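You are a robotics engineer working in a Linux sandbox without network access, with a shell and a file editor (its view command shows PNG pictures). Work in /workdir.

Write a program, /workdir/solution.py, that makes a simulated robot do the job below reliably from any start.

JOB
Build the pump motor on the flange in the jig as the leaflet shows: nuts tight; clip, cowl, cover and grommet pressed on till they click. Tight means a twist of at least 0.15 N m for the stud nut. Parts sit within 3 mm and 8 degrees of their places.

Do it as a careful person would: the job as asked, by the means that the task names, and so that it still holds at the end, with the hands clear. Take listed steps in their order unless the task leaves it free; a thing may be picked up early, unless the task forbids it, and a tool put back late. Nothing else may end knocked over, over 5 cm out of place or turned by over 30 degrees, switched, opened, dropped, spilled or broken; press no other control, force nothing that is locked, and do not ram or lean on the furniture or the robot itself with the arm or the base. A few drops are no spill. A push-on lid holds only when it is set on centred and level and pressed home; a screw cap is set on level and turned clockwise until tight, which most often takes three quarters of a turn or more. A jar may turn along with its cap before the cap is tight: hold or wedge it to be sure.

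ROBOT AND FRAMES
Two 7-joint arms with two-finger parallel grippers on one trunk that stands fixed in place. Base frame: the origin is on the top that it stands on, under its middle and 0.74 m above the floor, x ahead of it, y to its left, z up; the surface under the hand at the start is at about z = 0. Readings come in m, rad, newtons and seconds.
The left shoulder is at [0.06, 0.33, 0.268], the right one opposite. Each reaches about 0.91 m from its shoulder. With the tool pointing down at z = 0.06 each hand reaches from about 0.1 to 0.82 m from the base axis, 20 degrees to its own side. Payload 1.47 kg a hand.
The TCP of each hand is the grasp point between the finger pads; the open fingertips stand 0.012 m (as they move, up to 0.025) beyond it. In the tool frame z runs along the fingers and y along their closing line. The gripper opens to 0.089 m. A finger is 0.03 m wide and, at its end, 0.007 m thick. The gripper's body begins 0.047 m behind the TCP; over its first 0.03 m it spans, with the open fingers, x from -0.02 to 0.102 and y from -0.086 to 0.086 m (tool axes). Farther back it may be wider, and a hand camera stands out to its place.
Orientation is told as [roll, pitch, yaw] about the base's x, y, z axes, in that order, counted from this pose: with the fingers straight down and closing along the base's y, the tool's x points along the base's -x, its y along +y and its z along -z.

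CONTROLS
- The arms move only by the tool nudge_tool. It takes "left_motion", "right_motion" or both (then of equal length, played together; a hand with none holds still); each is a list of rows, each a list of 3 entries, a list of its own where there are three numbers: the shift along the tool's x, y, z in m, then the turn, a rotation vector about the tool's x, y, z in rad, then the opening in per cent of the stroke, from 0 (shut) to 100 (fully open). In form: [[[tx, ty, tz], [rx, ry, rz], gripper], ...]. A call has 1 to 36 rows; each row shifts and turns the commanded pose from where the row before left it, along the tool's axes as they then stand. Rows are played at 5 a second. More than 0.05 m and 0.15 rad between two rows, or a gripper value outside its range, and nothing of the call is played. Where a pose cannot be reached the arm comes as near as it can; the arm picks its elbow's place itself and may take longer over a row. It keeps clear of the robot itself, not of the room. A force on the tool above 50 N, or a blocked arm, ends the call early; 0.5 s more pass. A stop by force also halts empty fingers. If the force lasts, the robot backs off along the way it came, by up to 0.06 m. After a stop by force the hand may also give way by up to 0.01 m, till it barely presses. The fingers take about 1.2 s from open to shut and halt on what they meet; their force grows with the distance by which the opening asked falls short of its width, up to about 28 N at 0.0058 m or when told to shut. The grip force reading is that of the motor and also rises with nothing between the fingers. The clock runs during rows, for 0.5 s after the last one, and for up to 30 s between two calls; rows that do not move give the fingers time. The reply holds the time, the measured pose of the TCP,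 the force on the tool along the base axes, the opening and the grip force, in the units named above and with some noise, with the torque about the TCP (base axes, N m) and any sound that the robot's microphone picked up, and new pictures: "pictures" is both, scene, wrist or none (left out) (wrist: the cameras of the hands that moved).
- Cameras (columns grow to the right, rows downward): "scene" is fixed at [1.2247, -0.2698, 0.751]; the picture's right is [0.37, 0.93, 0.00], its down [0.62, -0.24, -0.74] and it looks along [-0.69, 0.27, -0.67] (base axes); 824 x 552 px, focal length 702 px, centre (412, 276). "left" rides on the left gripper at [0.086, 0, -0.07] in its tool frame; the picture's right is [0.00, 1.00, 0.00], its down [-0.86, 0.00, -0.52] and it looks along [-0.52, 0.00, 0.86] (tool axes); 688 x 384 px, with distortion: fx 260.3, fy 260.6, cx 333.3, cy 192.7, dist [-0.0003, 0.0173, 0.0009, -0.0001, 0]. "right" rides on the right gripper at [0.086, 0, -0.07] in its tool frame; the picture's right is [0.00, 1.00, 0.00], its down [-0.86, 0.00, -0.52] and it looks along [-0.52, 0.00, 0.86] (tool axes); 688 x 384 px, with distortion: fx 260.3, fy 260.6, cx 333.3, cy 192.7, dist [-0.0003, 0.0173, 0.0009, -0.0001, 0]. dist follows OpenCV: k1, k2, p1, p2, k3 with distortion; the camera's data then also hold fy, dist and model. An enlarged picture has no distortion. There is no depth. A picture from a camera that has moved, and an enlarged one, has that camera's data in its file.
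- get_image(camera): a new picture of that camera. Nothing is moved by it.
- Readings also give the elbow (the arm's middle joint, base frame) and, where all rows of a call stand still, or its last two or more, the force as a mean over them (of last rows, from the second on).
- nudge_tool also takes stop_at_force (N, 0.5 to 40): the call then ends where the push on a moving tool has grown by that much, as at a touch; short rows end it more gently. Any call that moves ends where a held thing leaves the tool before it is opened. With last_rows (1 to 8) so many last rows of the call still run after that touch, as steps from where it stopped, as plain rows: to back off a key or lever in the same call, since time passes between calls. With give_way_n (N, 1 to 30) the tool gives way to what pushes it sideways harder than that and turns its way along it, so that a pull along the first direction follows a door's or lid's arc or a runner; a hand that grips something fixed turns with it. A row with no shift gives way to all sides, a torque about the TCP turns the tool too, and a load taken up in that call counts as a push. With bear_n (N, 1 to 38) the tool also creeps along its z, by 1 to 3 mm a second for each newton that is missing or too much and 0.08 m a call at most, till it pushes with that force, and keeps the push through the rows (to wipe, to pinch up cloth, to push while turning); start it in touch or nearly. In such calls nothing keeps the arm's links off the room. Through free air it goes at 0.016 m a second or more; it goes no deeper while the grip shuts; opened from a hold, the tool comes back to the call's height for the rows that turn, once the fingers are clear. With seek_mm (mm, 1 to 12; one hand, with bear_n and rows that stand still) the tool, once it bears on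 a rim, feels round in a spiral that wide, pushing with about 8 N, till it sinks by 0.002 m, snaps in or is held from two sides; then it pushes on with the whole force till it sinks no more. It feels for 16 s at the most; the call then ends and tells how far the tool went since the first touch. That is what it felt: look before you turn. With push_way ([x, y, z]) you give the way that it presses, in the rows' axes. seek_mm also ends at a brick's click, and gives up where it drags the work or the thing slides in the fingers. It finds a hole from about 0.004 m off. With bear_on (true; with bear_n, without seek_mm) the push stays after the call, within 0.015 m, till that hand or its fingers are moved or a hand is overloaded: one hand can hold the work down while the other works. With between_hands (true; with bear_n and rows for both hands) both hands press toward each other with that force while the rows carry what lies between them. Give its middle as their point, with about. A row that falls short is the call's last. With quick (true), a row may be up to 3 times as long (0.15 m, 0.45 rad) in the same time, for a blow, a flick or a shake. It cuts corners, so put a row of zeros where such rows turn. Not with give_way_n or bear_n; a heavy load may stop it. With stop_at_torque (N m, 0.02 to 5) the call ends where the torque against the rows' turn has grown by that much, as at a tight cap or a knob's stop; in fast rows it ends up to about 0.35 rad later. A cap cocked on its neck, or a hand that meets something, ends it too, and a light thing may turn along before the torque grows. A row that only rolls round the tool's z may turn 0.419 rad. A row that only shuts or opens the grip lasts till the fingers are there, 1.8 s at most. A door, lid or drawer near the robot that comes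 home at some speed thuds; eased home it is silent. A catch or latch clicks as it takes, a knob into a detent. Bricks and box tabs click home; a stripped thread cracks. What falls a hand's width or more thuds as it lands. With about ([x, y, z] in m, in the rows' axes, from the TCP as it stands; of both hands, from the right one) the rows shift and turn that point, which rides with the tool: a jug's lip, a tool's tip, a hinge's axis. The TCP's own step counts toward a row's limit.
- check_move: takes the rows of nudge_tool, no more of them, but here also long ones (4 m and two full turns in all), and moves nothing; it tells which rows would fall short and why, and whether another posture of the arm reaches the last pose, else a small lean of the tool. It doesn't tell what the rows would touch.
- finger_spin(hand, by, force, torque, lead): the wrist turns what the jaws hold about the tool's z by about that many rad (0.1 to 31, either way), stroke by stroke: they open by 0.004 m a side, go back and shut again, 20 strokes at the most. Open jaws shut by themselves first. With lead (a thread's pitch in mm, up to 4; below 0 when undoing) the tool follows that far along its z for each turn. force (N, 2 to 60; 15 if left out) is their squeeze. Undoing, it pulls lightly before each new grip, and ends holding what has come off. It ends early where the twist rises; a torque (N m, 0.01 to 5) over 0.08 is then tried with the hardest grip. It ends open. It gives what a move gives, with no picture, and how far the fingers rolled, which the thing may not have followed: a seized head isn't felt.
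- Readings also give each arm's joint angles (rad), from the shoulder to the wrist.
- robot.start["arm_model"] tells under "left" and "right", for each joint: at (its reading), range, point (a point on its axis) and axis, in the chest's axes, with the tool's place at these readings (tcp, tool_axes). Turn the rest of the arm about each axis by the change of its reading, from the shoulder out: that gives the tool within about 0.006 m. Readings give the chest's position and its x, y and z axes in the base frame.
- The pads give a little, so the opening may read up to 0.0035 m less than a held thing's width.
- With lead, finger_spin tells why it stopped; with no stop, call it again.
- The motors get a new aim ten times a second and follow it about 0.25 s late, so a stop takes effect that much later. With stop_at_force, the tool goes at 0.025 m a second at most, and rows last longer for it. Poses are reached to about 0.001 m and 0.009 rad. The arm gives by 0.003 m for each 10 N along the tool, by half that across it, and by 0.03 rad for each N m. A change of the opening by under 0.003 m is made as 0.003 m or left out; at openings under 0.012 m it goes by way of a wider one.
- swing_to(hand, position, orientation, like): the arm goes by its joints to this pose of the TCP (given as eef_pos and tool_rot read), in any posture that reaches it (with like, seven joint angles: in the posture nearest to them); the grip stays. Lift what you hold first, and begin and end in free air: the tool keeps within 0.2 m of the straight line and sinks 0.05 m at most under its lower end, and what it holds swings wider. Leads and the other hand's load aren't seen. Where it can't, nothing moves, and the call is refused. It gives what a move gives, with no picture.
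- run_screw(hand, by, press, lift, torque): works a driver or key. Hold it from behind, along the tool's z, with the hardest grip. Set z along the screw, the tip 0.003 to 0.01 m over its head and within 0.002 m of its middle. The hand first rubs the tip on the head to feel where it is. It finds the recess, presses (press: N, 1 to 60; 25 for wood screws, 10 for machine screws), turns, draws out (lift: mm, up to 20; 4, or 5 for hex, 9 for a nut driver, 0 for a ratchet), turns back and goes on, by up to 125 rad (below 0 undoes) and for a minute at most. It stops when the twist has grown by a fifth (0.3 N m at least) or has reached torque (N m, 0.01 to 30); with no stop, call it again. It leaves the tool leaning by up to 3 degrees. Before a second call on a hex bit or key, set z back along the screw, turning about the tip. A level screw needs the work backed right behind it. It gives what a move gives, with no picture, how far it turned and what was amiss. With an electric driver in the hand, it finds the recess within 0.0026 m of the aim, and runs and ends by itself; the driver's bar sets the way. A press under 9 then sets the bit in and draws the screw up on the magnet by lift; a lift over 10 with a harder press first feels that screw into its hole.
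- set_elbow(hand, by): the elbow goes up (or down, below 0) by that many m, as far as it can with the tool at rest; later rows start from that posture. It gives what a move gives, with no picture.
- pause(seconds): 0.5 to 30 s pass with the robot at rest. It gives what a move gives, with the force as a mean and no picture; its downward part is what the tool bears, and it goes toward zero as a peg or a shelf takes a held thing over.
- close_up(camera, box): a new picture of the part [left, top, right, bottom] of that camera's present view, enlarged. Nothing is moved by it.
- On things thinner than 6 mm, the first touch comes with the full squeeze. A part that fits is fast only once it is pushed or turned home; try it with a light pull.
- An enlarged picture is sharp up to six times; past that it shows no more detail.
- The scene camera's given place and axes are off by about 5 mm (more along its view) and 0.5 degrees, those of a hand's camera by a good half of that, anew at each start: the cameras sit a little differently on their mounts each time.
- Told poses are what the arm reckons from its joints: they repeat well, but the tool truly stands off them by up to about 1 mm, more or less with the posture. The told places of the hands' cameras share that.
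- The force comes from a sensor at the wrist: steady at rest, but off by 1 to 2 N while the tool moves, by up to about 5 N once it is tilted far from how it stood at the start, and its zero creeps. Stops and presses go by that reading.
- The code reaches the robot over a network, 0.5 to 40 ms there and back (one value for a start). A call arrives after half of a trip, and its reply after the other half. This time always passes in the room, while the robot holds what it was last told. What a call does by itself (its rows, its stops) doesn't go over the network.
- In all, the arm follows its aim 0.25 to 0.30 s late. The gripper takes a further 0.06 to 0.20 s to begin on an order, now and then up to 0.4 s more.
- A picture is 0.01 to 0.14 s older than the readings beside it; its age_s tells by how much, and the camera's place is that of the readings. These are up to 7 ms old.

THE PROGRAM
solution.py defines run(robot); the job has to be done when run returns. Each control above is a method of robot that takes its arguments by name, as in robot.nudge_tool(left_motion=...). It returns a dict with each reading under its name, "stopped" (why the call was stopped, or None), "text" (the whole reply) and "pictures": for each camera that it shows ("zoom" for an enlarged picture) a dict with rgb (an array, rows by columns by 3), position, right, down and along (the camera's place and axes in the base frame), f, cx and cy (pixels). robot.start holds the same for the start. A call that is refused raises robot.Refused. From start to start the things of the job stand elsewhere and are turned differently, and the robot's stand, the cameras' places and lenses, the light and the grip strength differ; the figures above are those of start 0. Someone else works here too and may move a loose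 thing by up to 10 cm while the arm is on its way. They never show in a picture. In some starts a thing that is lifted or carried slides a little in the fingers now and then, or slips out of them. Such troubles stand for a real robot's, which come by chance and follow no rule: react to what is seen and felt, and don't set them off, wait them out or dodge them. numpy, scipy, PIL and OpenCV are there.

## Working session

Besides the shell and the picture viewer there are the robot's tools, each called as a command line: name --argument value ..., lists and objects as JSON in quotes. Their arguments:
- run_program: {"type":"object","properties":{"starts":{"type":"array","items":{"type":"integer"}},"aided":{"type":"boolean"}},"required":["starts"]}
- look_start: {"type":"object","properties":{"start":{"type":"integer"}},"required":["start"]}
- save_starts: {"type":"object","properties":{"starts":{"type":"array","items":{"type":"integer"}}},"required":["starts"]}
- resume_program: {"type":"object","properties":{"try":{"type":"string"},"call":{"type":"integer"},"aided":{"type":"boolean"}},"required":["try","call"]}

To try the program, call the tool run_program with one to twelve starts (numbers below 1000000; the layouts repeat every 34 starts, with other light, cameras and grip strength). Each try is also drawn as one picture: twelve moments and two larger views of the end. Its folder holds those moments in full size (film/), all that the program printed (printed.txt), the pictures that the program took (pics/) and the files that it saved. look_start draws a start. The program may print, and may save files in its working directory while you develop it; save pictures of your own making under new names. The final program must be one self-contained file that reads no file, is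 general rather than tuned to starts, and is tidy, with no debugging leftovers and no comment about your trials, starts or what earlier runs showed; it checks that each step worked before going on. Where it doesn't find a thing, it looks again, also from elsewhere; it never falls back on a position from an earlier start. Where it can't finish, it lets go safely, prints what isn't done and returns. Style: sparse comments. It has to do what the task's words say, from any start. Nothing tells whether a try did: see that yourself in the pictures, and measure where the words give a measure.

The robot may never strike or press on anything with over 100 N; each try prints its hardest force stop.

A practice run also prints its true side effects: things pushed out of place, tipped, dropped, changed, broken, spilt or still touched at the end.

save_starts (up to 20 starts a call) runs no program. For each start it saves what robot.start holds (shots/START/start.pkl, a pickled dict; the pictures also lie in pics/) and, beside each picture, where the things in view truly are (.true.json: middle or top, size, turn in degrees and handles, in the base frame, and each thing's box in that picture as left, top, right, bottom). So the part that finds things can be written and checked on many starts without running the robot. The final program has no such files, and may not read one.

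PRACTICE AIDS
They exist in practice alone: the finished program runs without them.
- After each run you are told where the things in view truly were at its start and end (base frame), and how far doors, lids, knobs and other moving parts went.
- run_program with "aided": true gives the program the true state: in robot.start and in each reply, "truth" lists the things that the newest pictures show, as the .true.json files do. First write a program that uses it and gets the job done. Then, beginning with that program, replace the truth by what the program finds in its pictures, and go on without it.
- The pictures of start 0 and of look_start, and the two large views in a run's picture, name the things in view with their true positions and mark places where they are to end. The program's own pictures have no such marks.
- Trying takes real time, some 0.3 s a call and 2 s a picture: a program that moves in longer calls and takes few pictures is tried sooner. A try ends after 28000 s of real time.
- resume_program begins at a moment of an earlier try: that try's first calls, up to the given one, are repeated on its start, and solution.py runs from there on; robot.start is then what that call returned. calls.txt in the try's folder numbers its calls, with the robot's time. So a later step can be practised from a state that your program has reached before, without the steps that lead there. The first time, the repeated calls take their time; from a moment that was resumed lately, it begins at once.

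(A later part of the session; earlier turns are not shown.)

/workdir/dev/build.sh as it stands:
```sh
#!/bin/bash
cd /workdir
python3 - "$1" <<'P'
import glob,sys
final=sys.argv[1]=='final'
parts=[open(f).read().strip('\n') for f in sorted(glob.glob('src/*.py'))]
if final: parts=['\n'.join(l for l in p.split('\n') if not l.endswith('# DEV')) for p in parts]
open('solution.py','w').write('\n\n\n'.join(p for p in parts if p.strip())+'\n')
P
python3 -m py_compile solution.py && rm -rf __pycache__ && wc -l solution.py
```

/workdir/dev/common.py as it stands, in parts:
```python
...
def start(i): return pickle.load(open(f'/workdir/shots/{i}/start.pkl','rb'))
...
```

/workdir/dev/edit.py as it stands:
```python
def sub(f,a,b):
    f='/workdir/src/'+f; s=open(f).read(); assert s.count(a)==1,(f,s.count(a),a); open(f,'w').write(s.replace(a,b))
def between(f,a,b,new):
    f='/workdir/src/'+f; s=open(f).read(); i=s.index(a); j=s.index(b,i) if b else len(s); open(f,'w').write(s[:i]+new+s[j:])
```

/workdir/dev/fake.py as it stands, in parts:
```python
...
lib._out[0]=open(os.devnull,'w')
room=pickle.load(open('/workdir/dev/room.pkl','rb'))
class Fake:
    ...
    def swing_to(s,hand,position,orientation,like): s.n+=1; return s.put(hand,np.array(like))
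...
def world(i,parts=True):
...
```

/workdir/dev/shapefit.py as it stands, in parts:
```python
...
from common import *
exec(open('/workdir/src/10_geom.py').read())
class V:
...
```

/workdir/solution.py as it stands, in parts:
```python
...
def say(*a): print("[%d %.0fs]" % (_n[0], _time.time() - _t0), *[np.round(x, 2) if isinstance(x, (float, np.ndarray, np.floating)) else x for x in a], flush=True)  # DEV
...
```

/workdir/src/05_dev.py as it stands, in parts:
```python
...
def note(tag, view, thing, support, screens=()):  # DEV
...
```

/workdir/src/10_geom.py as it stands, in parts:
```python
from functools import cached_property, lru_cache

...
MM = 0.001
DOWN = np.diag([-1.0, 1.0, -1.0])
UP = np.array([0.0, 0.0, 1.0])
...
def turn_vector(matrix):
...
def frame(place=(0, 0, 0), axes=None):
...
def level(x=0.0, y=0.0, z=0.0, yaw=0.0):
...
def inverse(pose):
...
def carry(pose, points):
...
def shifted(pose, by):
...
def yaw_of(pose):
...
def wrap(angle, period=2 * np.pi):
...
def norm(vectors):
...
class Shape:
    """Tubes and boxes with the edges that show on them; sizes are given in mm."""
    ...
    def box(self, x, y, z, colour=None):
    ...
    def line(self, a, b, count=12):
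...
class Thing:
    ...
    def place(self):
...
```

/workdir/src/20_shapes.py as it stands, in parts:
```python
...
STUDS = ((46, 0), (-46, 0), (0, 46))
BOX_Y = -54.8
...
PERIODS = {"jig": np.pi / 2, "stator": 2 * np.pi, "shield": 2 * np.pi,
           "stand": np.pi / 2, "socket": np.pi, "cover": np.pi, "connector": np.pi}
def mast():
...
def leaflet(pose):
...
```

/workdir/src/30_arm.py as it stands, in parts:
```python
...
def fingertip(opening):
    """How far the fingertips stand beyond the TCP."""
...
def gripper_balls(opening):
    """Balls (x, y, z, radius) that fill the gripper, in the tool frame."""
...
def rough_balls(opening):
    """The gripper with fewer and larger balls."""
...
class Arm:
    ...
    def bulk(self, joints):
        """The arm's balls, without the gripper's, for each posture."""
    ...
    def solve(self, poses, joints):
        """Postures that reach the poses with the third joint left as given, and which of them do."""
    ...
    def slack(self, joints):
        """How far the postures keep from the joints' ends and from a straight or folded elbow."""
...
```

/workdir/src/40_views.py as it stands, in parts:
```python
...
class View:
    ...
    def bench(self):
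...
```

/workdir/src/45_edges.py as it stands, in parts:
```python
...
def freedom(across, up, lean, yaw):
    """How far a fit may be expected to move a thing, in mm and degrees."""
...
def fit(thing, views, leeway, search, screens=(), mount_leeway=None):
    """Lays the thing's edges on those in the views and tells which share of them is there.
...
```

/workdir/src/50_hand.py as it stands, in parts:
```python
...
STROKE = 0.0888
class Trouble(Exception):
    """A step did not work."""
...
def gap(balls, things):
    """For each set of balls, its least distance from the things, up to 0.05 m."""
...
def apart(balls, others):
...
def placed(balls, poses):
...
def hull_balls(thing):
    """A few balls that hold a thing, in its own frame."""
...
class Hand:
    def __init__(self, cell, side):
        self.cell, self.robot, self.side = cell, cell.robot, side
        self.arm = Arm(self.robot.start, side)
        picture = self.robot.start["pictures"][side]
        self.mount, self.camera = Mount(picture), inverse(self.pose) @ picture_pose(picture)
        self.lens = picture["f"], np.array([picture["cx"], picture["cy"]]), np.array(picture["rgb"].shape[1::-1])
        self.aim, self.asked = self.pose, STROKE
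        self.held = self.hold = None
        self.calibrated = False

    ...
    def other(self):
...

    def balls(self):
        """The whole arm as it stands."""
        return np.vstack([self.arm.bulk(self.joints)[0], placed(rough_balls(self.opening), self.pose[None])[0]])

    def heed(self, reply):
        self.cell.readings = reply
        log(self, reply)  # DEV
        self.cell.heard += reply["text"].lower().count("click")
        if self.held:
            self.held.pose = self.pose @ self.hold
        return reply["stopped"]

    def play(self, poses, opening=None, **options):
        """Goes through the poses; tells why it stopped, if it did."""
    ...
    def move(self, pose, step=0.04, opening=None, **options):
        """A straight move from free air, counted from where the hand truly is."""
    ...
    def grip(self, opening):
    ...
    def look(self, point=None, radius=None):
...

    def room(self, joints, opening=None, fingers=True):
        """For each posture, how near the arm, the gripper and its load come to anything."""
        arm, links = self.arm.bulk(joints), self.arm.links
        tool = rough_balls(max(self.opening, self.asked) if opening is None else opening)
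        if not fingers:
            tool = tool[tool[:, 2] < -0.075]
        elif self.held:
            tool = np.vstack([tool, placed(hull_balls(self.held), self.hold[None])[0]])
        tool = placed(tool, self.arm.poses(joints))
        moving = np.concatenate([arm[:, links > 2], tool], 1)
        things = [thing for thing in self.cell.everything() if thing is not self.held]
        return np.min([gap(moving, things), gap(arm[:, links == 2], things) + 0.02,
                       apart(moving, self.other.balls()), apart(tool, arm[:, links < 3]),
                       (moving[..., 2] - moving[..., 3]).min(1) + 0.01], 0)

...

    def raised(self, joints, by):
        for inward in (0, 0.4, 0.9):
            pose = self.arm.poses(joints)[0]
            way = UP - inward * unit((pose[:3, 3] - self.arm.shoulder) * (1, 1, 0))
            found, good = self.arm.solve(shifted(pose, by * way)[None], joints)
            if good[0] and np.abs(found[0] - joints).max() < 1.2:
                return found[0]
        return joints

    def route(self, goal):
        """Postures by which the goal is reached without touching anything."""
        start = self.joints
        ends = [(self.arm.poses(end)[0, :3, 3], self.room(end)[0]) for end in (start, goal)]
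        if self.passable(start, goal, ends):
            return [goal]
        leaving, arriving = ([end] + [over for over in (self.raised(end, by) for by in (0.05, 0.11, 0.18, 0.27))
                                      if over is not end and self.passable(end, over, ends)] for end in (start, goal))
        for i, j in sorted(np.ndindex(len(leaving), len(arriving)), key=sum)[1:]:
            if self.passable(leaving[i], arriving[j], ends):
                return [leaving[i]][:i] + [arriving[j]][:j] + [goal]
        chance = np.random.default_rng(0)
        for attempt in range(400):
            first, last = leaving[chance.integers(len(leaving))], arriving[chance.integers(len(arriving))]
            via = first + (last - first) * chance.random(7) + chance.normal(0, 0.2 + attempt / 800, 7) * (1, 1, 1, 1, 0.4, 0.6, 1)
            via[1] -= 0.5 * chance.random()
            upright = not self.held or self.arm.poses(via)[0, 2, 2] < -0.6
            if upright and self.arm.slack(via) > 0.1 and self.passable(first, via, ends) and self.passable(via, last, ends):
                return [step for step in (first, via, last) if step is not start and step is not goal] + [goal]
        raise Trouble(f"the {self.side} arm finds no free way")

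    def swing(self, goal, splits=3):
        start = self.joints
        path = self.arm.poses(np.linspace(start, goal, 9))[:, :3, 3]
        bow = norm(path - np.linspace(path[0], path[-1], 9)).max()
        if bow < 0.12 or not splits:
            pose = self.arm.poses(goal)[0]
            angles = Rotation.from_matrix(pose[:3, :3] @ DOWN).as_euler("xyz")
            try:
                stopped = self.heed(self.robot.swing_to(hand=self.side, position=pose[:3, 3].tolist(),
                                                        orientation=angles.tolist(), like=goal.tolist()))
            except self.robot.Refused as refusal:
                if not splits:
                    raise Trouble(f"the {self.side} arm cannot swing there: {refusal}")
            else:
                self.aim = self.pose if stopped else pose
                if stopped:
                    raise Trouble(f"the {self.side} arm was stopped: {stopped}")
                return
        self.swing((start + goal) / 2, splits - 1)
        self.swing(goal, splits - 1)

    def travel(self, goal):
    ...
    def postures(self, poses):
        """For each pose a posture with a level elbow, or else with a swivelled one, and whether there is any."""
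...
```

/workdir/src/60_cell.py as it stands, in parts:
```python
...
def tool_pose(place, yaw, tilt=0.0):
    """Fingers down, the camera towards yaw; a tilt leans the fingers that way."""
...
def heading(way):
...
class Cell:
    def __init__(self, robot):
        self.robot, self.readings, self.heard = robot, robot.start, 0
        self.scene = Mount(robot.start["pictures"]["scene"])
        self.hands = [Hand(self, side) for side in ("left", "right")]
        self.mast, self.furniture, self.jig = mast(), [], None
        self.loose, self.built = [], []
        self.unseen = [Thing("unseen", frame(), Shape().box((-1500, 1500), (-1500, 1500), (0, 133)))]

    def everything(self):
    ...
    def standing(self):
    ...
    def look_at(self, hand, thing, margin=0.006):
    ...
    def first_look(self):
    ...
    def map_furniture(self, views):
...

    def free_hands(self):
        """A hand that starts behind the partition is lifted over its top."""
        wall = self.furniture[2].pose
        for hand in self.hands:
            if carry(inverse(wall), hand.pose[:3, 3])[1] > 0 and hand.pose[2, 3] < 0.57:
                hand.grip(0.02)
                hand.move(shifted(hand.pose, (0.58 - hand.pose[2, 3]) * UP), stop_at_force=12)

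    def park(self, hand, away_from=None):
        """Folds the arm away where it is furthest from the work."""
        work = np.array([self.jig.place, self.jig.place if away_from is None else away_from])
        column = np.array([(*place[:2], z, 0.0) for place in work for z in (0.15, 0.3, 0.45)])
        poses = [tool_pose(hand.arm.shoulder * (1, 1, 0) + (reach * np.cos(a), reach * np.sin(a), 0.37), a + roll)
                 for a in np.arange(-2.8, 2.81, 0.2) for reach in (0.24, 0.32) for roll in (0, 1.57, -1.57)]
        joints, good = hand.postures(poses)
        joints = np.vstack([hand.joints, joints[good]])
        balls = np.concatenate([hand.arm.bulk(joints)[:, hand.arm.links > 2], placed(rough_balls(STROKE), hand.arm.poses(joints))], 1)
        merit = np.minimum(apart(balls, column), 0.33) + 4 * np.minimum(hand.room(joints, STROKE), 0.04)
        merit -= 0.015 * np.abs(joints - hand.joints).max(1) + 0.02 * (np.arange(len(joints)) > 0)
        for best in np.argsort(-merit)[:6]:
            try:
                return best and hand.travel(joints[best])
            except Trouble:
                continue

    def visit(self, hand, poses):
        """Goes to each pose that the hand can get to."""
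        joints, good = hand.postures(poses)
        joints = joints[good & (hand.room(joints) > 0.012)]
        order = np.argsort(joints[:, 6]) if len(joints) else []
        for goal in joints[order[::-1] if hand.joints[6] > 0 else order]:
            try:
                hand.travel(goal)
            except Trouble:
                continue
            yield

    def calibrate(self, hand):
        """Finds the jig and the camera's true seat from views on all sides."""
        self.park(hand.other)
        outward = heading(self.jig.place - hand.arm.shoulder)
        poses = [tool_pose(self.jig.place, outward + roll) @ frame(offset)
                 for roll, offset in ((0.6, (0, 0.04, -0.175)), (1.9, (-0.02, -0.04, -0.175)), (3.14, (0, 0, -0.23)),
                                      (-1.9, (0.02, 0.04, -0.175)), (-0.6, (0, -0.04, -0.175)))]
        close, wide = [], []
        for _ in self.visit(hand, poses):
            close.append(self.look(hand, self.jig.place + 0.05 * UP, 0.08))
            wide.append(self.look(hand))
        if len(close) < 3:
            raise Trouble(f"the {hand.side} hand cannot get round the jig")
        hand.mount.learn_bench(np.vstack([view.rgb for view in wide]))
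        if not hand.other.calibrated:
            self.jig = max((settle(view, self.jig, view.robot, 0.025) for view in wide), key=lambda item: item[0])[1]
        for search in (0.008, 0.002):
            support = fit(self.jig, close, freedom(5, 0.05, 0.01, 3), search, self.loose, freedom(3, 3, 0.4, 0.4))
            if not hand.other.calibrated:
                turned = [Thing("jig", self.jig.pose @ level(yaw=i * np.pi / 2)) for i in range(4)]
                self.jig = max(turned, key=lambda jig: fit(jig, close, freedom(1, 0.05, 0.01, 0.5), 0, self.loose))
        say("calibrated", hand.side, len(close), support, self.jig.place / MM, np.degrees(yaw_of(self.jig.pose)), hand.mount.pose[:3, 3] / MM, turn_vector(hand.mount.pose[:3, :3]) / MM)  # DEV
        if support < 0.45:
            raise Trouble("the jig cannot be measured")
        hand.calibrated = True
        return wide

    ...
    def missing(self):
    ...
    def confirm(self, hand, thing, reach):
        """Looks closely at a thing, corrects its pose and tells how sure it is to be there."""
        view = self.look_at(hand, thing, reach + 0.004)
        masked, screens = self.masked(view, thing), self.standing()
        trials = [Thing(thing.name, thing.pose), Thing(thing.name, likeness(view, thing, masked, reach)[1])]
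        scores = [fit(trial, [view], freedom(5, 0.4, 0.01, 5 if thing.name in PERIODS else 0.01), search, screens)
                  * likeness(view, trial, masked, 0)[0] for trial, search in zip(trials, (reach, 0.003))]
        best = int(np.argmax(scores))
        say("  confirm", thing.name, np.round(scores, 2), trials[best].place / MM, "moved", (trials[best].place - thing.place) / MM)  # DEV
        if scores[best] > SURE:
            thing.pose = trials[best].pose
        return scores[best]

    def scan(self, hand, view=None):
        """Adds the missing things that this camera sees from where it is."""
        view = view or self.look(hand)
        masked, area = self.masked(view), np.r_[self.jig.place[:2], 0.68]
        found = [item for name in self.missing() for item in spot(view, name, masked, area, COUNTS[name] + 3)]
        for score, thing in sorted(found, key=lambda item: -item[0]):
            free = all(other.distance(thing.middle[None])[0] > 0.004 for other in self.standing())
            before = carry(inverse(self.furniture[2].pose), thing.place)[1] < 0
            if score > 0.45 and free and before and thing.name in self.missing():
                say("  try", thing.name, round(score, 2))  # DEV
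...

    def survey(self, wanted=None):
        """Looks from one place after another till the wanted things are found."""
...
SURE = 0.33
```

```bash
cd /workdir && python3 - <<'E'
import sys; sys.path.insert(0,'dev')
from edit import *
between('50_hand.py','    def room(self','    def raised','''    def gaps(self, joints, opening=None, fingers=True):
        """For each posture, how near the arm, the gripper and its load come to things, the robot and the bench."""
        arm, links = self.arm.bulk(joints), self.arm.links
        tool = rough_balls(max(self.opening, self.asked) if opening is None else opening)
        if not fingers:
            tool = tool[tool[:, 2] < -0.075]
        elif self.held:
            tool = np.vstack([tool, placed(hull_balls(self.held), self.hold[None])[0]])
        tool = placed(tool, self.arm.poses(joints))
        moving = np.concatenate([arm[:, links > 2], tool], 1)
        things = [thing for thing in self.cell.everything() if thing is not self.held]
        return np.c_[gap(tool, things), gap(arm[:, links > 2], things), gap(arm[:, links == 2], things) + 0.015,
                     apart(moving, self.other.balls()), apart(tool, arm[:, links < 3]),
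                     (moving[..., 2] - moving[..., 3]).min(1) + 0.01]

    def room(self, joints, opening=None, fingers=True):
        behind = ~self.cell.before_wall(self.arm.poses(joints)[:, :3, 3])
        return self.gaps(joints, opening, fingers).min(1) - behind

    def passable(self, start, goal, ends):
        """Whether the straight way between two postures is free; near the ends it may be as tight as they are."""
        path = np.linspace(start, goal, int(np.abs(goal - start).max() / 0.025) + 3)
        slopes = np.array([0.06, 0.02, 0.02, 0.03, 0.03, 0.06])
        needed = np.min([gaps - 0.003 + np.outer(np.abs(path - end)[:, :6].max(1), slopes) for end, gaps in ends], 0)
        return all((self.gaps(path[::every]) > np.minimum(needed[::every], 0.022)).all() for every in (8, 1))

''')
sub('50_hand.py',"ends = [(self.arm.poses(end)[0, :3, 3], self.room(end)[0]) for end in (start, goal)]","ends = [(end, self.gaps(end)[0]) for end in (start, goal)]")
between('60_cell.py','    def free_hands','    def park','''    def before_wall(self, points):
        return carry(inverse(self.furniture[2].pose), points)[..., 1] < 0

''')
sub('60_cell.py','''            before = carry(inverse(self.furniture[2].pose), thing.place)[1] < 0
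            if score > 0.45 and free and before and''','''            if score > 0.45 and free and self.before_wall(thing.place) and''')
sub('60_cell.py','''        say("  confirm"''','''        note("confirm", view, trials[best], scores[best], screens)  # DEV
        say("  confirm"''')
sub('50_hand.py','''                self.aim = self.pose if stopped else pose
''','''                self.aim = self.pose if stopped else pose
''')
sub('50_hand.py','''            try:
                stopped = self.heed(self.robot.swing_to(''','''            try:
                self.aim = pose  # DEV
                stopped = self.heed(self.robot.swing_to(''')
sub('50_hand.py','''                if not splits:
''','''                self.aim = self.pose; _n[0] += 1; say("refused", refusal)  # DEV
                if not splits:
''')
E
cat > src/70_grips.py <<'E'
# ---------------------------------------------------------------- choosing grips

ALL_ROUND = np.arange(24) * np.pi / 12
ACROSS_X, ACROSS_Y = np.array([0.5, 1.5]) * np.pi, np.array([0, 1]) * np.pi
# Ways to grip each part: its width there (mm), the fingertips' height over its foot (mm), the camera's sides.
GRIPS = {
    "bearing": [(26, 3, ALL_ROUND)],
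    "stator": [(62, 36, ALL_ROUND)],
    "rotor": [(9.6, 110, ALL_ROUND)],
    "spacer": [(18, 2, ALL_ROUND)],
    "shield": [(54.4, 12.8, ALL_ROUND)],
    "nut": [(22.2, 9, ALL_ROUND)],
    "seal": [(20, 2, ALL_ROUND)],
    "fan": [(48.5, 1.8, ALL_ROUND)],
    "clip": [(18, 4, ALL_ROUND)],
    "cowl": [(60, 22, ALL_ROUND)],
    "capacitor": [(20.5, 27, ALL_ROUND)],
    "connector": [(14, 25, ACROSS_X), (20, 20, ACROSS_Y)],
    "cover": [(51.2, 7, ACROSS_X), (33, 7, ACROSS_Y)],
    "grommet": [(18, 6.5, ALL_ROUND)],
}
RELEASE = 0.0045


def hold_pose(width, tip, yaw, tilt):
    """The tool's pose in a part's frame, with the pads' lowest point at the height tip."""
    axes = tool_pose((0, 0, 0), yaw, tilt)[:3, :3]
    corner, touch = (axes @ (-0.011 * share, 0, fingertip(width) - 0.005) for share in (1, min(tilt / 0.45, 1)))
    return frame((-touch[0], -touch[1], tip + 0.005 - corner[2]), axes)


def clearance(poses, opening, things, rise=0.0):
    """How near the gripper comes to the things at each pose and on the way up from it."""
    lifts = np.linspace(0, rise, int(np.ceil(rise / 0.02)) + 1)
    poses = np.array([shifted(pose, lift * UP) for pose in poses for lift in lifts])
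    return gap(placed(gripper_balls(opening), poses), things).reshape(-1, len(lifts)).min(1)


def in_sight(hand, poses, point, things):
    eyes = (np.array(poses) @ hand.camera)[:, :3, 3]
    sight = eyes[:, None] + (point - eyes)[:, None] * np.linspace(0.3, 0.95, 16)[:, None]
    return gap(np.concatenate([sight, 0 * sight[..., :1]], -1), things) > 0.003


@dataclass
class Reach:
    """A way for a hand to get at a part, or to put one down."""
    hand: Hand
    hold: np.ndarray
    width: float
    opening: float
    pose: np.ndarray
    rise: float
    joints: np.ndarray
    merit: float


def approaches(hand, poses, opening, rises):
    """For each pose the least rise over it from which the arm can come down, the posture there and its ease."""
    poses = np.array(poses)
    low, good = hand.postures(poses)
    good &= hand.room(low, opening, fingers=False) > 0.004
    chosen, joints = np.full(len(poses), np.nan), low.copy()
    for rise in rises:
        open_ = np.nonzero(good & np.isnan(chosen))[0]
        if len(open_):
            high, reached = hand.arm.solve(np.array([shifted(pose, rise * UP) for pose in poses[open_]]), low[open_])
            fine = reached & (np.abs(high - low[open_]).max(1) < 1) & (hand.room(high, opening) > 0.008)
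            chosen[open_[fine]], joints[open_[fine]] = rise, high[fine]
    return chosen, joints, np.minimum(np.minimum(hand.arm.slack(low), hand.arm.slack(joints)), 0.4)


def pick_options(cell, hand, part, tilt):
    others = [thing for thing in cell.everything() if thing is not part]
    options = []
    for width, tip, yaws in GRIPS[part.name]:
        width, tip = width * MM, tip * MM
        holds = [hold_pose(width, tip, yaw, tilt) for yaw in yaws]
        poses = np.array([part.pose @ hold for hold in holds])
        fits = clearance(poses, width + 0.001, [part]) > -0.0002
        for spare in (0.012, 0.006):
            least = part.shape.height - tip + 0.024
            rises, joints, ease = approaches(hand, poses, width + spare, least + np.array([0, 0.02, 0.045, 0.08, 0.12]))
            for i in np.nonzero(fits & np.isfinite(rises))[0]:
                free = clearance(poses[[i]], width + spare, others, rises[i])[0]
                if free > 0.002 and clearance(poses[[i]], width + spare, [part], rises[i])[0] > 0.0015:
                    seen = in_sight(hand, [shifted(poses[i], rises[i] * UP)], part.middle, others)[0]
                    merit = min(free, 0.012) / 0.006 + 2 * ease[i] + 3 * seen - 8 * (rises[i] - least) + 100 * spare
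                    options.append(Reach(hand, holds[i], width, width + spare, poses[i], rises[i], joints[i], merit))
                    fits[i] = False
    return options
E
cat > src/80_job.py <<'E'
# ---------------------------------------------------------------- the job

@dataclass
class Step:
    """Heights are those of the part's foot over the bench, in mm."""
    name: str
    seat: float
    entry: float
    on: str = "jig"
    at: tuple = (0, 0)
    finish: str = ""
    drop: int = 0


STEPS = [
    Step("bearing", 42, 46, drop=3),
    Step("stator", 42, 99.5),
    Step("rotor", 13, 102, "stator"),
    Step("bearing", 94, 145, "rotor", drop=7),
    Step("spacer", 102, 145, "rotor", drop=2),
    Step("shield", 96, 145, "rotor"),
    *[Step("nut", 108, 123.5, at=at, finish="screw") for at in STUDS],
    Step("seal", 116, 145, "rotor", drop=1),
    Step("fan", 124, 145, "rotor", drop=1),
    Step("clip", 136, 145, "rotor", finish="click"),
    Step("cowl", 108, 148, "shield", finish="click"),
    Step("connector", 62, 92, "stator", (12, BOX_Y), drop=10),
    Step("capacitor", 62, 92, "stator", (-9.5, BOX_Y), drop=12),
    Step("cover", 85, 100, "stator", (0, BOX_Y), "click"),
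    Step("grommet", 105, 110, "cover", (0, BOX_Y), "click"),
]


def turns_of(name):
    """The turns about its own axis that leave a part as it was."""
    return np.arange(0, 6.28, PERIODS[name]) if name in PERIODS else ALL_ROUND


class Builder:
    def __init__(self, cell):
        self.cell = cell

    def seat(self, step, height=None):
        return self.cell.jig.pose @ level(*np.array([*step.at, step.seat if height is None else height]) * MM)

    def mate(self, step):
        return next(thing for thing in [*self.cell.built, self.cell.jig] if thing.name == step.on)

    def place_options(self, hand, step, hold, width):
        """Ways to bring a part, held so, down onto its seat."""
        cell = self.cell
        things, opening = [thing for thing in cell.everything() if thing is not hand.held], width + RELEASE
        holds = [level(yaw=yaw) @ hold for yaw in turns_of(step.name)]
        top = max(thing.place[2] + thing.shape.height for thing in [cell.jig, *cell.built])
        least = max(step.entry * MM + 0.012, top + 0.012 if step.name != "stator" else 0.14) - step.seat * MM
        poses = [self.seat(step) @ each for each in holds]
        rises, joints, ease = approaches(hand, poses, opening, least + np.array([0, 0.015, 0.03]))
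        options = []
        for i in np.nonzero(np.isfinite(rises))[0]:
            lifted = [shifted(poses[i], drop * MM * UP) for drop in range(step.drop + 1)]
            frees = clearance(lifted, opening, things)
            drop = np.argmax(frees > 0.0006)
            if frees[drop] > 0.0006:
                free = clearance([shifted(lifted[drop], 0.004 * UP)], opening, things, rises[i] - 0.004)[0]
                target = self.seat(step, min(step.entry, step.seat + 50))[:3, 3]
                seen = in_sight(hand, [shifted(poses[i], (step.entry - step.seat + 12) * MM * UP)], target + 0.006 * UP, things)[0]
                merit = min(free, 0.006) / 0.002 + 4 * ease[i] + 2 * seen - 0.4 * drop
                if free > 0.0006:
                    options.append(Reach(hand, holds[i], width, opening, lifted[drop], rises[i] - drop * MM, joints[i], merit))
        return options

    def plan(self, step, part):
        """The best way to take the part that also lets the same hand put it in."""
        best, best_merit = None, -np.inf
        for hand in self.cell.hands:
            with self.cell.other_parked(hand, part.place):
                places = {}
                for option in pick_options(self.cell, hand, part, 0.0) if hand.calibrated else []:
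                    key = option.width, round(wrap(yaw_of(option.hold @ frame(axes=DOWN)) + 0.01, PERIODS.get(part.name, np.pi / 12)), 2)
                    if key not in places:
                        places[key] = max((each.merit for each in self.place_options(hand, step, option.hold, option.width)), default=-np.inf)
                    merit = option.merit + places[key] + 1.5 * (hand is self.cell.active) - 0.1 * np.abs(option.joints - hand.joints).max()
                    if merit > best_merit:
                        best, best_merit = option, merit
        return best

    def take(self, reach, part):
        cell, hand = self.cell, reach.hand
        cell.activate(hand, part.place)
        hand.grip(reach.opening)
        hand.travel(reach.joints)
        if cell.confirm(hand, part, 0.006) < SURE:
            raise Trouble("not there")
        pose = part.pose @ reach.hold
        above = shifted(pose, (part.shape.height + 0.008 - (pose[2, 3] - fingertip(reach.width))) * UP)
        hand.move(above)
        if hand.move(pose, stop_at_force=10):
            raise Trouble("blocked")
        hand.grip(reach.width - 0.008)
        if not -0.004 < hand.opening - reach.width < 0.002:
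            raise Trouble("not gripped")
        hand.held, hand.hold = part, inverse(hand.pose) @ part.pose
        say("hold", hand.hold[:3, 3] / MM, "planned", inverse(reach.hold)[:3, 3] / MM)  # DEV
        hand.hold[1, 3] = 0
        hand.width = reach.width
        hand.rise(reach.rise + 0.01 + pose[2, 3] - fingertip(reach.width), step=0.015)

    def sight(self, hand, step):
        """Measures the work and the held part from the posture in which they are to meet."""
        cell, part, mate = self.cell, hand.held, self.mate(step)
        things = [*cell.standing(), part]
        view = hand.look(cell.jig.place + 0.06 * UP, 0.075)
        before = cell.jig.pose
        support = fit(cell.jig, [view], freedom(1, 0.7, 0.01, 0.3), 0.002, things)
        note("jig", view, cell.jig, support, things)  # DEV
        say("  jig", support, (cell.jig.place - before[:3, 3]) / MM, np.degrees(yaw_of(cell.jig.pose) - yaw_of(before)))  # DEV
        for thing in cell.built:
            thing.pose = cell.jig.pose @ inverse(before) @ thing.pose
        if mate is not cell.jig:
            if mate.name == "rotor":
                view = hand.look(carry(mate.pose, (0, 0, 0.125)), 0.02)
            support = fit(mate, [view], freedom(0.4, 0.2, 1 if mate.name == "rotor" else 0.05, 0.8), 0.003, things)
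            note("mate", view, mate, support, things)  # DEV
            say("  mate", mate.name, support, carry(inverse(cell.jig.pose) @ mate.pose, [(0, 0, 0), (0, 0, mate.shape.height)]).ravel() / MM, np.degrees(yaw_of(inverse(cell.jig.pose) @ mate.pose)))  # DEV
        view = cell.look_at(hand, part, 0.004)
        before = part.pose
        support = fit(part, [view], freedom(0.5, 0.5, 1, 1), 0.003, things)
        hand.hold = inverse(hand.pose) @ part.pose
        note("held", view, part, support, things)  # DEV
        say("  held", support, (part.place - before[:3, 3]) @ hand.pose[:3, :3] / MM, np.degrees(turn_vector(part.pose[:3, :3] @ before[:3, :3].T) @ hand.pose[:3, :3]))  # DEV

    def insert(self, hand, step):
        cell, part = self.cell, hand.held
        reach = max(self.place_options(hand, step, inverse(hand.hold), hand.width), key=lambda each: each.merit)
        spin = reach.hold @ hand.hold
        release = carry(inverse(cell.jig.pose), carry(reach.pose, hand.hold[:3, 3]))[2] / MM
        say("insert", step.name, "release", release, "camera", np.degrees(heading((inverse(cell.jig.pose) @ reach.pose)[:2, 0])), "merit", reach.merit)  # DEV
        hand.travel(reach.joints)

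        def tool(height, off=(0, 0, 0)):
            return shifted(self.seat(step, height), off) @ spin @ inverse(hand.hold)

        if hand.pose[2, 3] > tool(step.entry + 20)[2, 3]:
            hand.move(tool(step.entry + 12), 0.02)
        self.sight(hand, step)
        mate = self.mate(step)
        mouth = carry(mate.pose, (*np.array(step.at) * MM * (mate.name != "cover"), mate.shape.height))
        off = (mouth - self.seat(step)[:3, 3]) * (1, 1, 0)
        hand.move(tool(step.entry + 3, off), 0.01)
        stopped = hand.play(line(hand.aim, tool(max(step.entry - 6, release - 1), off), 0.0015), stop_at_force=8)
        say("  entered", stopped, carry(inverse(cell.jig.pose), part.place) / MM)  # DEV
        if not stopped and step.entry - 6 > release:
            off = off * (mate.name != "rotor")
            stopped = hand.play(line(hand.aim, tool(release - 1, off), 0.002), stop_at_force=8)
            say("  lowered", stopped, carry(inverse(cell.jig.pose), part.place) / MM)  # DEV
        cell.look_at(hand, part, 0.02)
        if step.finish == "screw":
            for _ in range(6):
                hand.heed(self.robot.finger_spin(hand=hand.side, by=25, force=15, torque=0.22, lead=1.5))
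                hand.aim, hand.asked = hand.pose, hand.opening
                if "tight" in cell.readings["text"] or "twist" in cell.readings["text"]:
                    break
        hand.held = None
        hand.grip(reach.opening)
        hand.rise(0.025 + part.shape.height - GRIPS[part.name][0][1] * MM, 0.012)
        cell.loose.remove(part)
        cell.built.append(part)
        if step.finish == "click":
            self.press(hand, part)
        part.pose = self.seat(step) @ spin
        view = cell.look_at(hand, part)
        support = fit(part, [view], freedom(0.3, 4, 0.3, 1), 0.008, cell.standing())
        note("seated", view, part, support, cell.standing())  # DEV
        say("SEATED", step.name, support, carry(inverse(cell.jig.pose), part.place) / MM, step.seat, loud=True)  # DEV
        hand.rise(max(0.005, 0.20 - hand.pose[2, 3]))

    def press(self, hand, part):
        hand.grip(0)
        top = carry(part.pose, (0, 0, part.shape.height))
        pose = frame(top + fingertip(0) * UP, hand.aim[:3, :3])
        hand.move(shifted(pose, 0.004 * UP))
        hand.play(line(hand.aim, shifted(pose, -0.035 * UP), 0.002), stop_at_force=36)
        say("  pressed", carry(inverse(self.cell.jig.pose), hand.pose[:3, 3])[2] / MM - fingertip(0) / MM - part.shape.height / MM)  # DEV
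        hand.rise(0.035, 0.012)
        hand.grip(0.05)

    @property
    def robot(self):
        return self.cell.robot

    def do(self, step):
        parts = [part for part in self.cell.loose if part.name == step.name]
        part, reach = next((part, reach) for part in parts if (reach := self.plan(step, part)))
        say("take", step.name, reach.hand.side, reach.merit, reach.rise)  # DEV
        self.take(reach, part)
        self.insert(reach.hand, step)
E
python3 - <<'E'
import sys; sys.path.insert(0,'/workdir/dev')
from edit import *
sub('10_geom.py',"from functools import","from contextlib import contextmanager\nfrom dataclasses import dataclass\nfrom functools import")
between('60_cell.py','    def park(','    def visit','''    def parking(self, hand, away_from=None):
        """Postures that keep the arm far from the work, the best first."""
        work = np.array([self.jig.place, self.jig.place if away_from is None else away_from])
        column = np.array([(*place[:2], z, 0.0) for place in work for z in (0.15, 0.3, 0.45)])
        poses = [tool_pose(hand.arm.shoulder * (1, 1, 0) + (reach * np.cos(a), reach * np.sin(a), 0.37), a + roll)
                 for a in np.arange(-2.8, 2.81, 0.2) for reach in (0.24, 0.32) for roll in (1.57, -1.57)]
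        joints, good = hand.postures(poses)
        joints = np.vstack([hand.joints, joints[good]])
        tool = placed(rough_balls(STROKE), hand.arm.poses(joints))
        balls = np.concatenate([hand.arm.bulk(joints)[:, hand.arm.links > 2], tool], 1)
        merit = np.minimum(apart(balls, column), 0.3) + 4 * np.minimum(hand.room(joints, STROKE), 0.03)
        merit -= 0.015 * np.abs(joints - hand.joints).max(1) + 0.02 * (np.arange(len(joints)) > 0)
        return joints[np.argsort(-merit)[:6]]

    def activate(self, hand, place=None):
        """Gives this hand the room: the other is folded away."""
        self.active, other = hand, hand.other
        for joints in self.parking(other, place):
            try:
                if not np.array_equal(joints, other.joints):
                    other.travel(joints)
                return
            except Trouble:
                continue

    @contextmanager
    def other_parked(self, hand, place):
        """For planning: takes the other arm as folded away."""
        hand.other.supposed = self.parking(hand.other, place)[0]
        try:
            yield
        finally:
            hand.other.supposed = None

''')
s=open('/workdir/src/60_cell.py').read().replace("self.park(hand.other)","self.activate(hand)").replace("self.mast, self.furniture, self.jig = mast(), [], None","self.mast, self.furniture, self.jig, self.active = mast(), [], None, None")
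open('/workdir/src/60_cell.py','w').write(s)
between('50_hand.py','    def balls(self)','    def heed','''    def balls(self):
        joints = self.joints if self.supposed is None else self.supposed
        return np.vstack([self.arm.bulk(joints)[0], placed(rough_balls(self.opening), self.arm.poses(joints))[0]])

''')
sub('50_hand.py',"self.held = self.hold = None","self.held = self.hold = self.width = self.supposed = None")
sub('50_hand.py','''        self.lens = picture["f"], np.array([picture["cx"], picture["cy"]]), np.array(picture["rgb"].shape[1::-1])
''','')
E
cat > src/90_run.py <<'E'
def save_state(cell, index):  # DEV
    _pickle.dump(dict(index=index, n=_n[0], jig=cell.jig.pose, furniture=(cell.furniture[1].pose, cell.furniture[2].pose), loose=[(t.name, t.pose) for t in cell.loose], built=[(t.name, t.pose) for t in cell.built], scene=vars(cell.scene), hands=[(vars(h.mount), h.camera, h.asked, h.aim) for h in cell.hands], active=cell.active.side, start={k: v for k, v in cell.robot.start.items()}), open("state%02d.pkl" % index, "wb")); say("STATE", index, "call", _n[0])  # DEV
def load_state(robot):  # DEV
    d = _pickle.load(open("/workdir/dev/resume.pkl", "rb")); now = robot.start; robot.start = d["start"]; cell = Cell(robot); cell.readings = now; _n[0] = 0  # DEV
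    cell.jig = Thing("jig", d["jig"]); cell.furniture = [*leaflet(d["furniture"][0]), Thing("wall", d["furniture"][1], Shape().box((-1500, 1500), (-8, 45), (0, 520)))]; cell.unseen = []  # DEV
    cell.loose, cell.built = ([Thing(*t) for t in d[k]] for k in ("loose", "built")); vars(cell.scene).update(d["scene"]); _n[0] = d["n"]  # DEV
    for h, (m, h.camera, h.asked, h.aim) in zip(cell.hands, d["hands"]): vars(h.mount).update(m); h.calibrated = True; cell.active = h if h.side == d["active"] else cell.active  # DEV
    return cell, d["index"]  # DEV
def run(robot):
    first = 0
    if robot.start["time_s"] > 0:
        cell, first = load_state(robot)
    else:
        cell = Cell(robot)
        views = cell.first_look()
        hands = sorted(cell.hands, key=lambda hand: -norm(hand.arm.shoulder - cell.jig.place))
        for hand in hands:
            views += cell.calibrate(hand)
            cell.map_furniture(views)
        say("survey", cell.survey(), cell.missing(), loud=True)
        cell.unseen = []
    builder = Builder(cell)
    for index, step in list(enumerate(STEPS))[first:]:
        save_state(cell, index)
        builder.do(step)
E
dev/build.sh; cat > dev/t7.py <<'E'
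from fake import *
for i in map(int,sys.argv[1:]):
    c=world(i); b=Builder(c); out=[]; t=time.time()
    for h in c.hands: h.calibrated=True
    c.activate(c.hands[0]); c.activate(c.hands[1])
    for st in STEPS:
        ps=[p for p in c.loose if p.name==st.name]
        if not ps: out.append(st.name+':none'); c.built.append(Thing(st.name,b.seat(st))); continue
        r=next(((p,r) for p in ps if (r:=b.plan(st,p))),None); p=r[0] if r else ps[0]
        if not r: out.append(f'{st.name}:NO{p.place[:2].round(2)}')
        elif i==9:
            o=max(b.place_options(r[1].hand,st,r[1].hold,r[1].width),key=lambda e:e.merit); print(st.name,r[1].hand.side,'pick %.1f place %.1f'%(r[1].merit,o.merit),'cam',np.degrees(heading((inverse(c.jig.pose)@o.pose)[:2,0])).round(),'release',((o.pose@inverse(o.hold))[2,3]*1e3).round(1))
        c.loose.remove(p); p.pose=b.seat(st); c.built.append(p)
    print(i,'%.0fs'%(time.time()-t),out)
E
python3 dev/t7.py 9 11 2 4 6
```

```text
1606 solution.py
bearing right pick 7.0 place 5.4 cam -45.0 release 44.0
stator right pick 7.0 place 5.6 cam 60.0 release 42.0
rotor right pick 7.0 place 6.6 cam -30.0 release 13.0
bearing right pick 6.6 place 3.5 cam -30.0 release 96.0
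spacer right pick 7.0 place 6.6 cam -75.0 release 102.0
shield left pick 7.0 place 6.6 cam 45.0 release 96.0
nut right pick 7.0 place 6.6 cam -15.0 release 108.0
nut right pick 6.9 place 6.6 cam -15.0 release 108.0
nut right pick 7.0 place 6.6 cam 75.0 release 108.0
seal right pick 7.0 place 6.6 cam -0.0 release 116.0
clip right pick 7.0 place 6.6 cam -105.0 release 136.0
cowl left pick 7.0 place 6.6 cam 45.0 release 108.0
connector right pick 6.8 place 3.7 cam -90.0 release 68.0
capacitor right pick 7.0 place 1.5 cam -105.0 release 74.0
cover right pick 7.0 place 6.6 cam -90.0 release 85.0
9 11s ['fan:NO[0.89 0.1 ]', 'grommet:none']
11 8s ['connector:NO[0.41 0.25]', 'grommet:none']
2 8s ['seal:NO[ 0.38 -0.06]', 'grommet:none']
4 9s ['grommet:none']
6 7s ['bearing:NO[0.13 0.02]', 'bearing:NO[ 0.52 -0.04]', 'clip:NO[0.86 0.26]', 'cowl:NO[ 0.87 -0.03]', 'connector:NO[0.41 0.06]', 'grommet:none']
```

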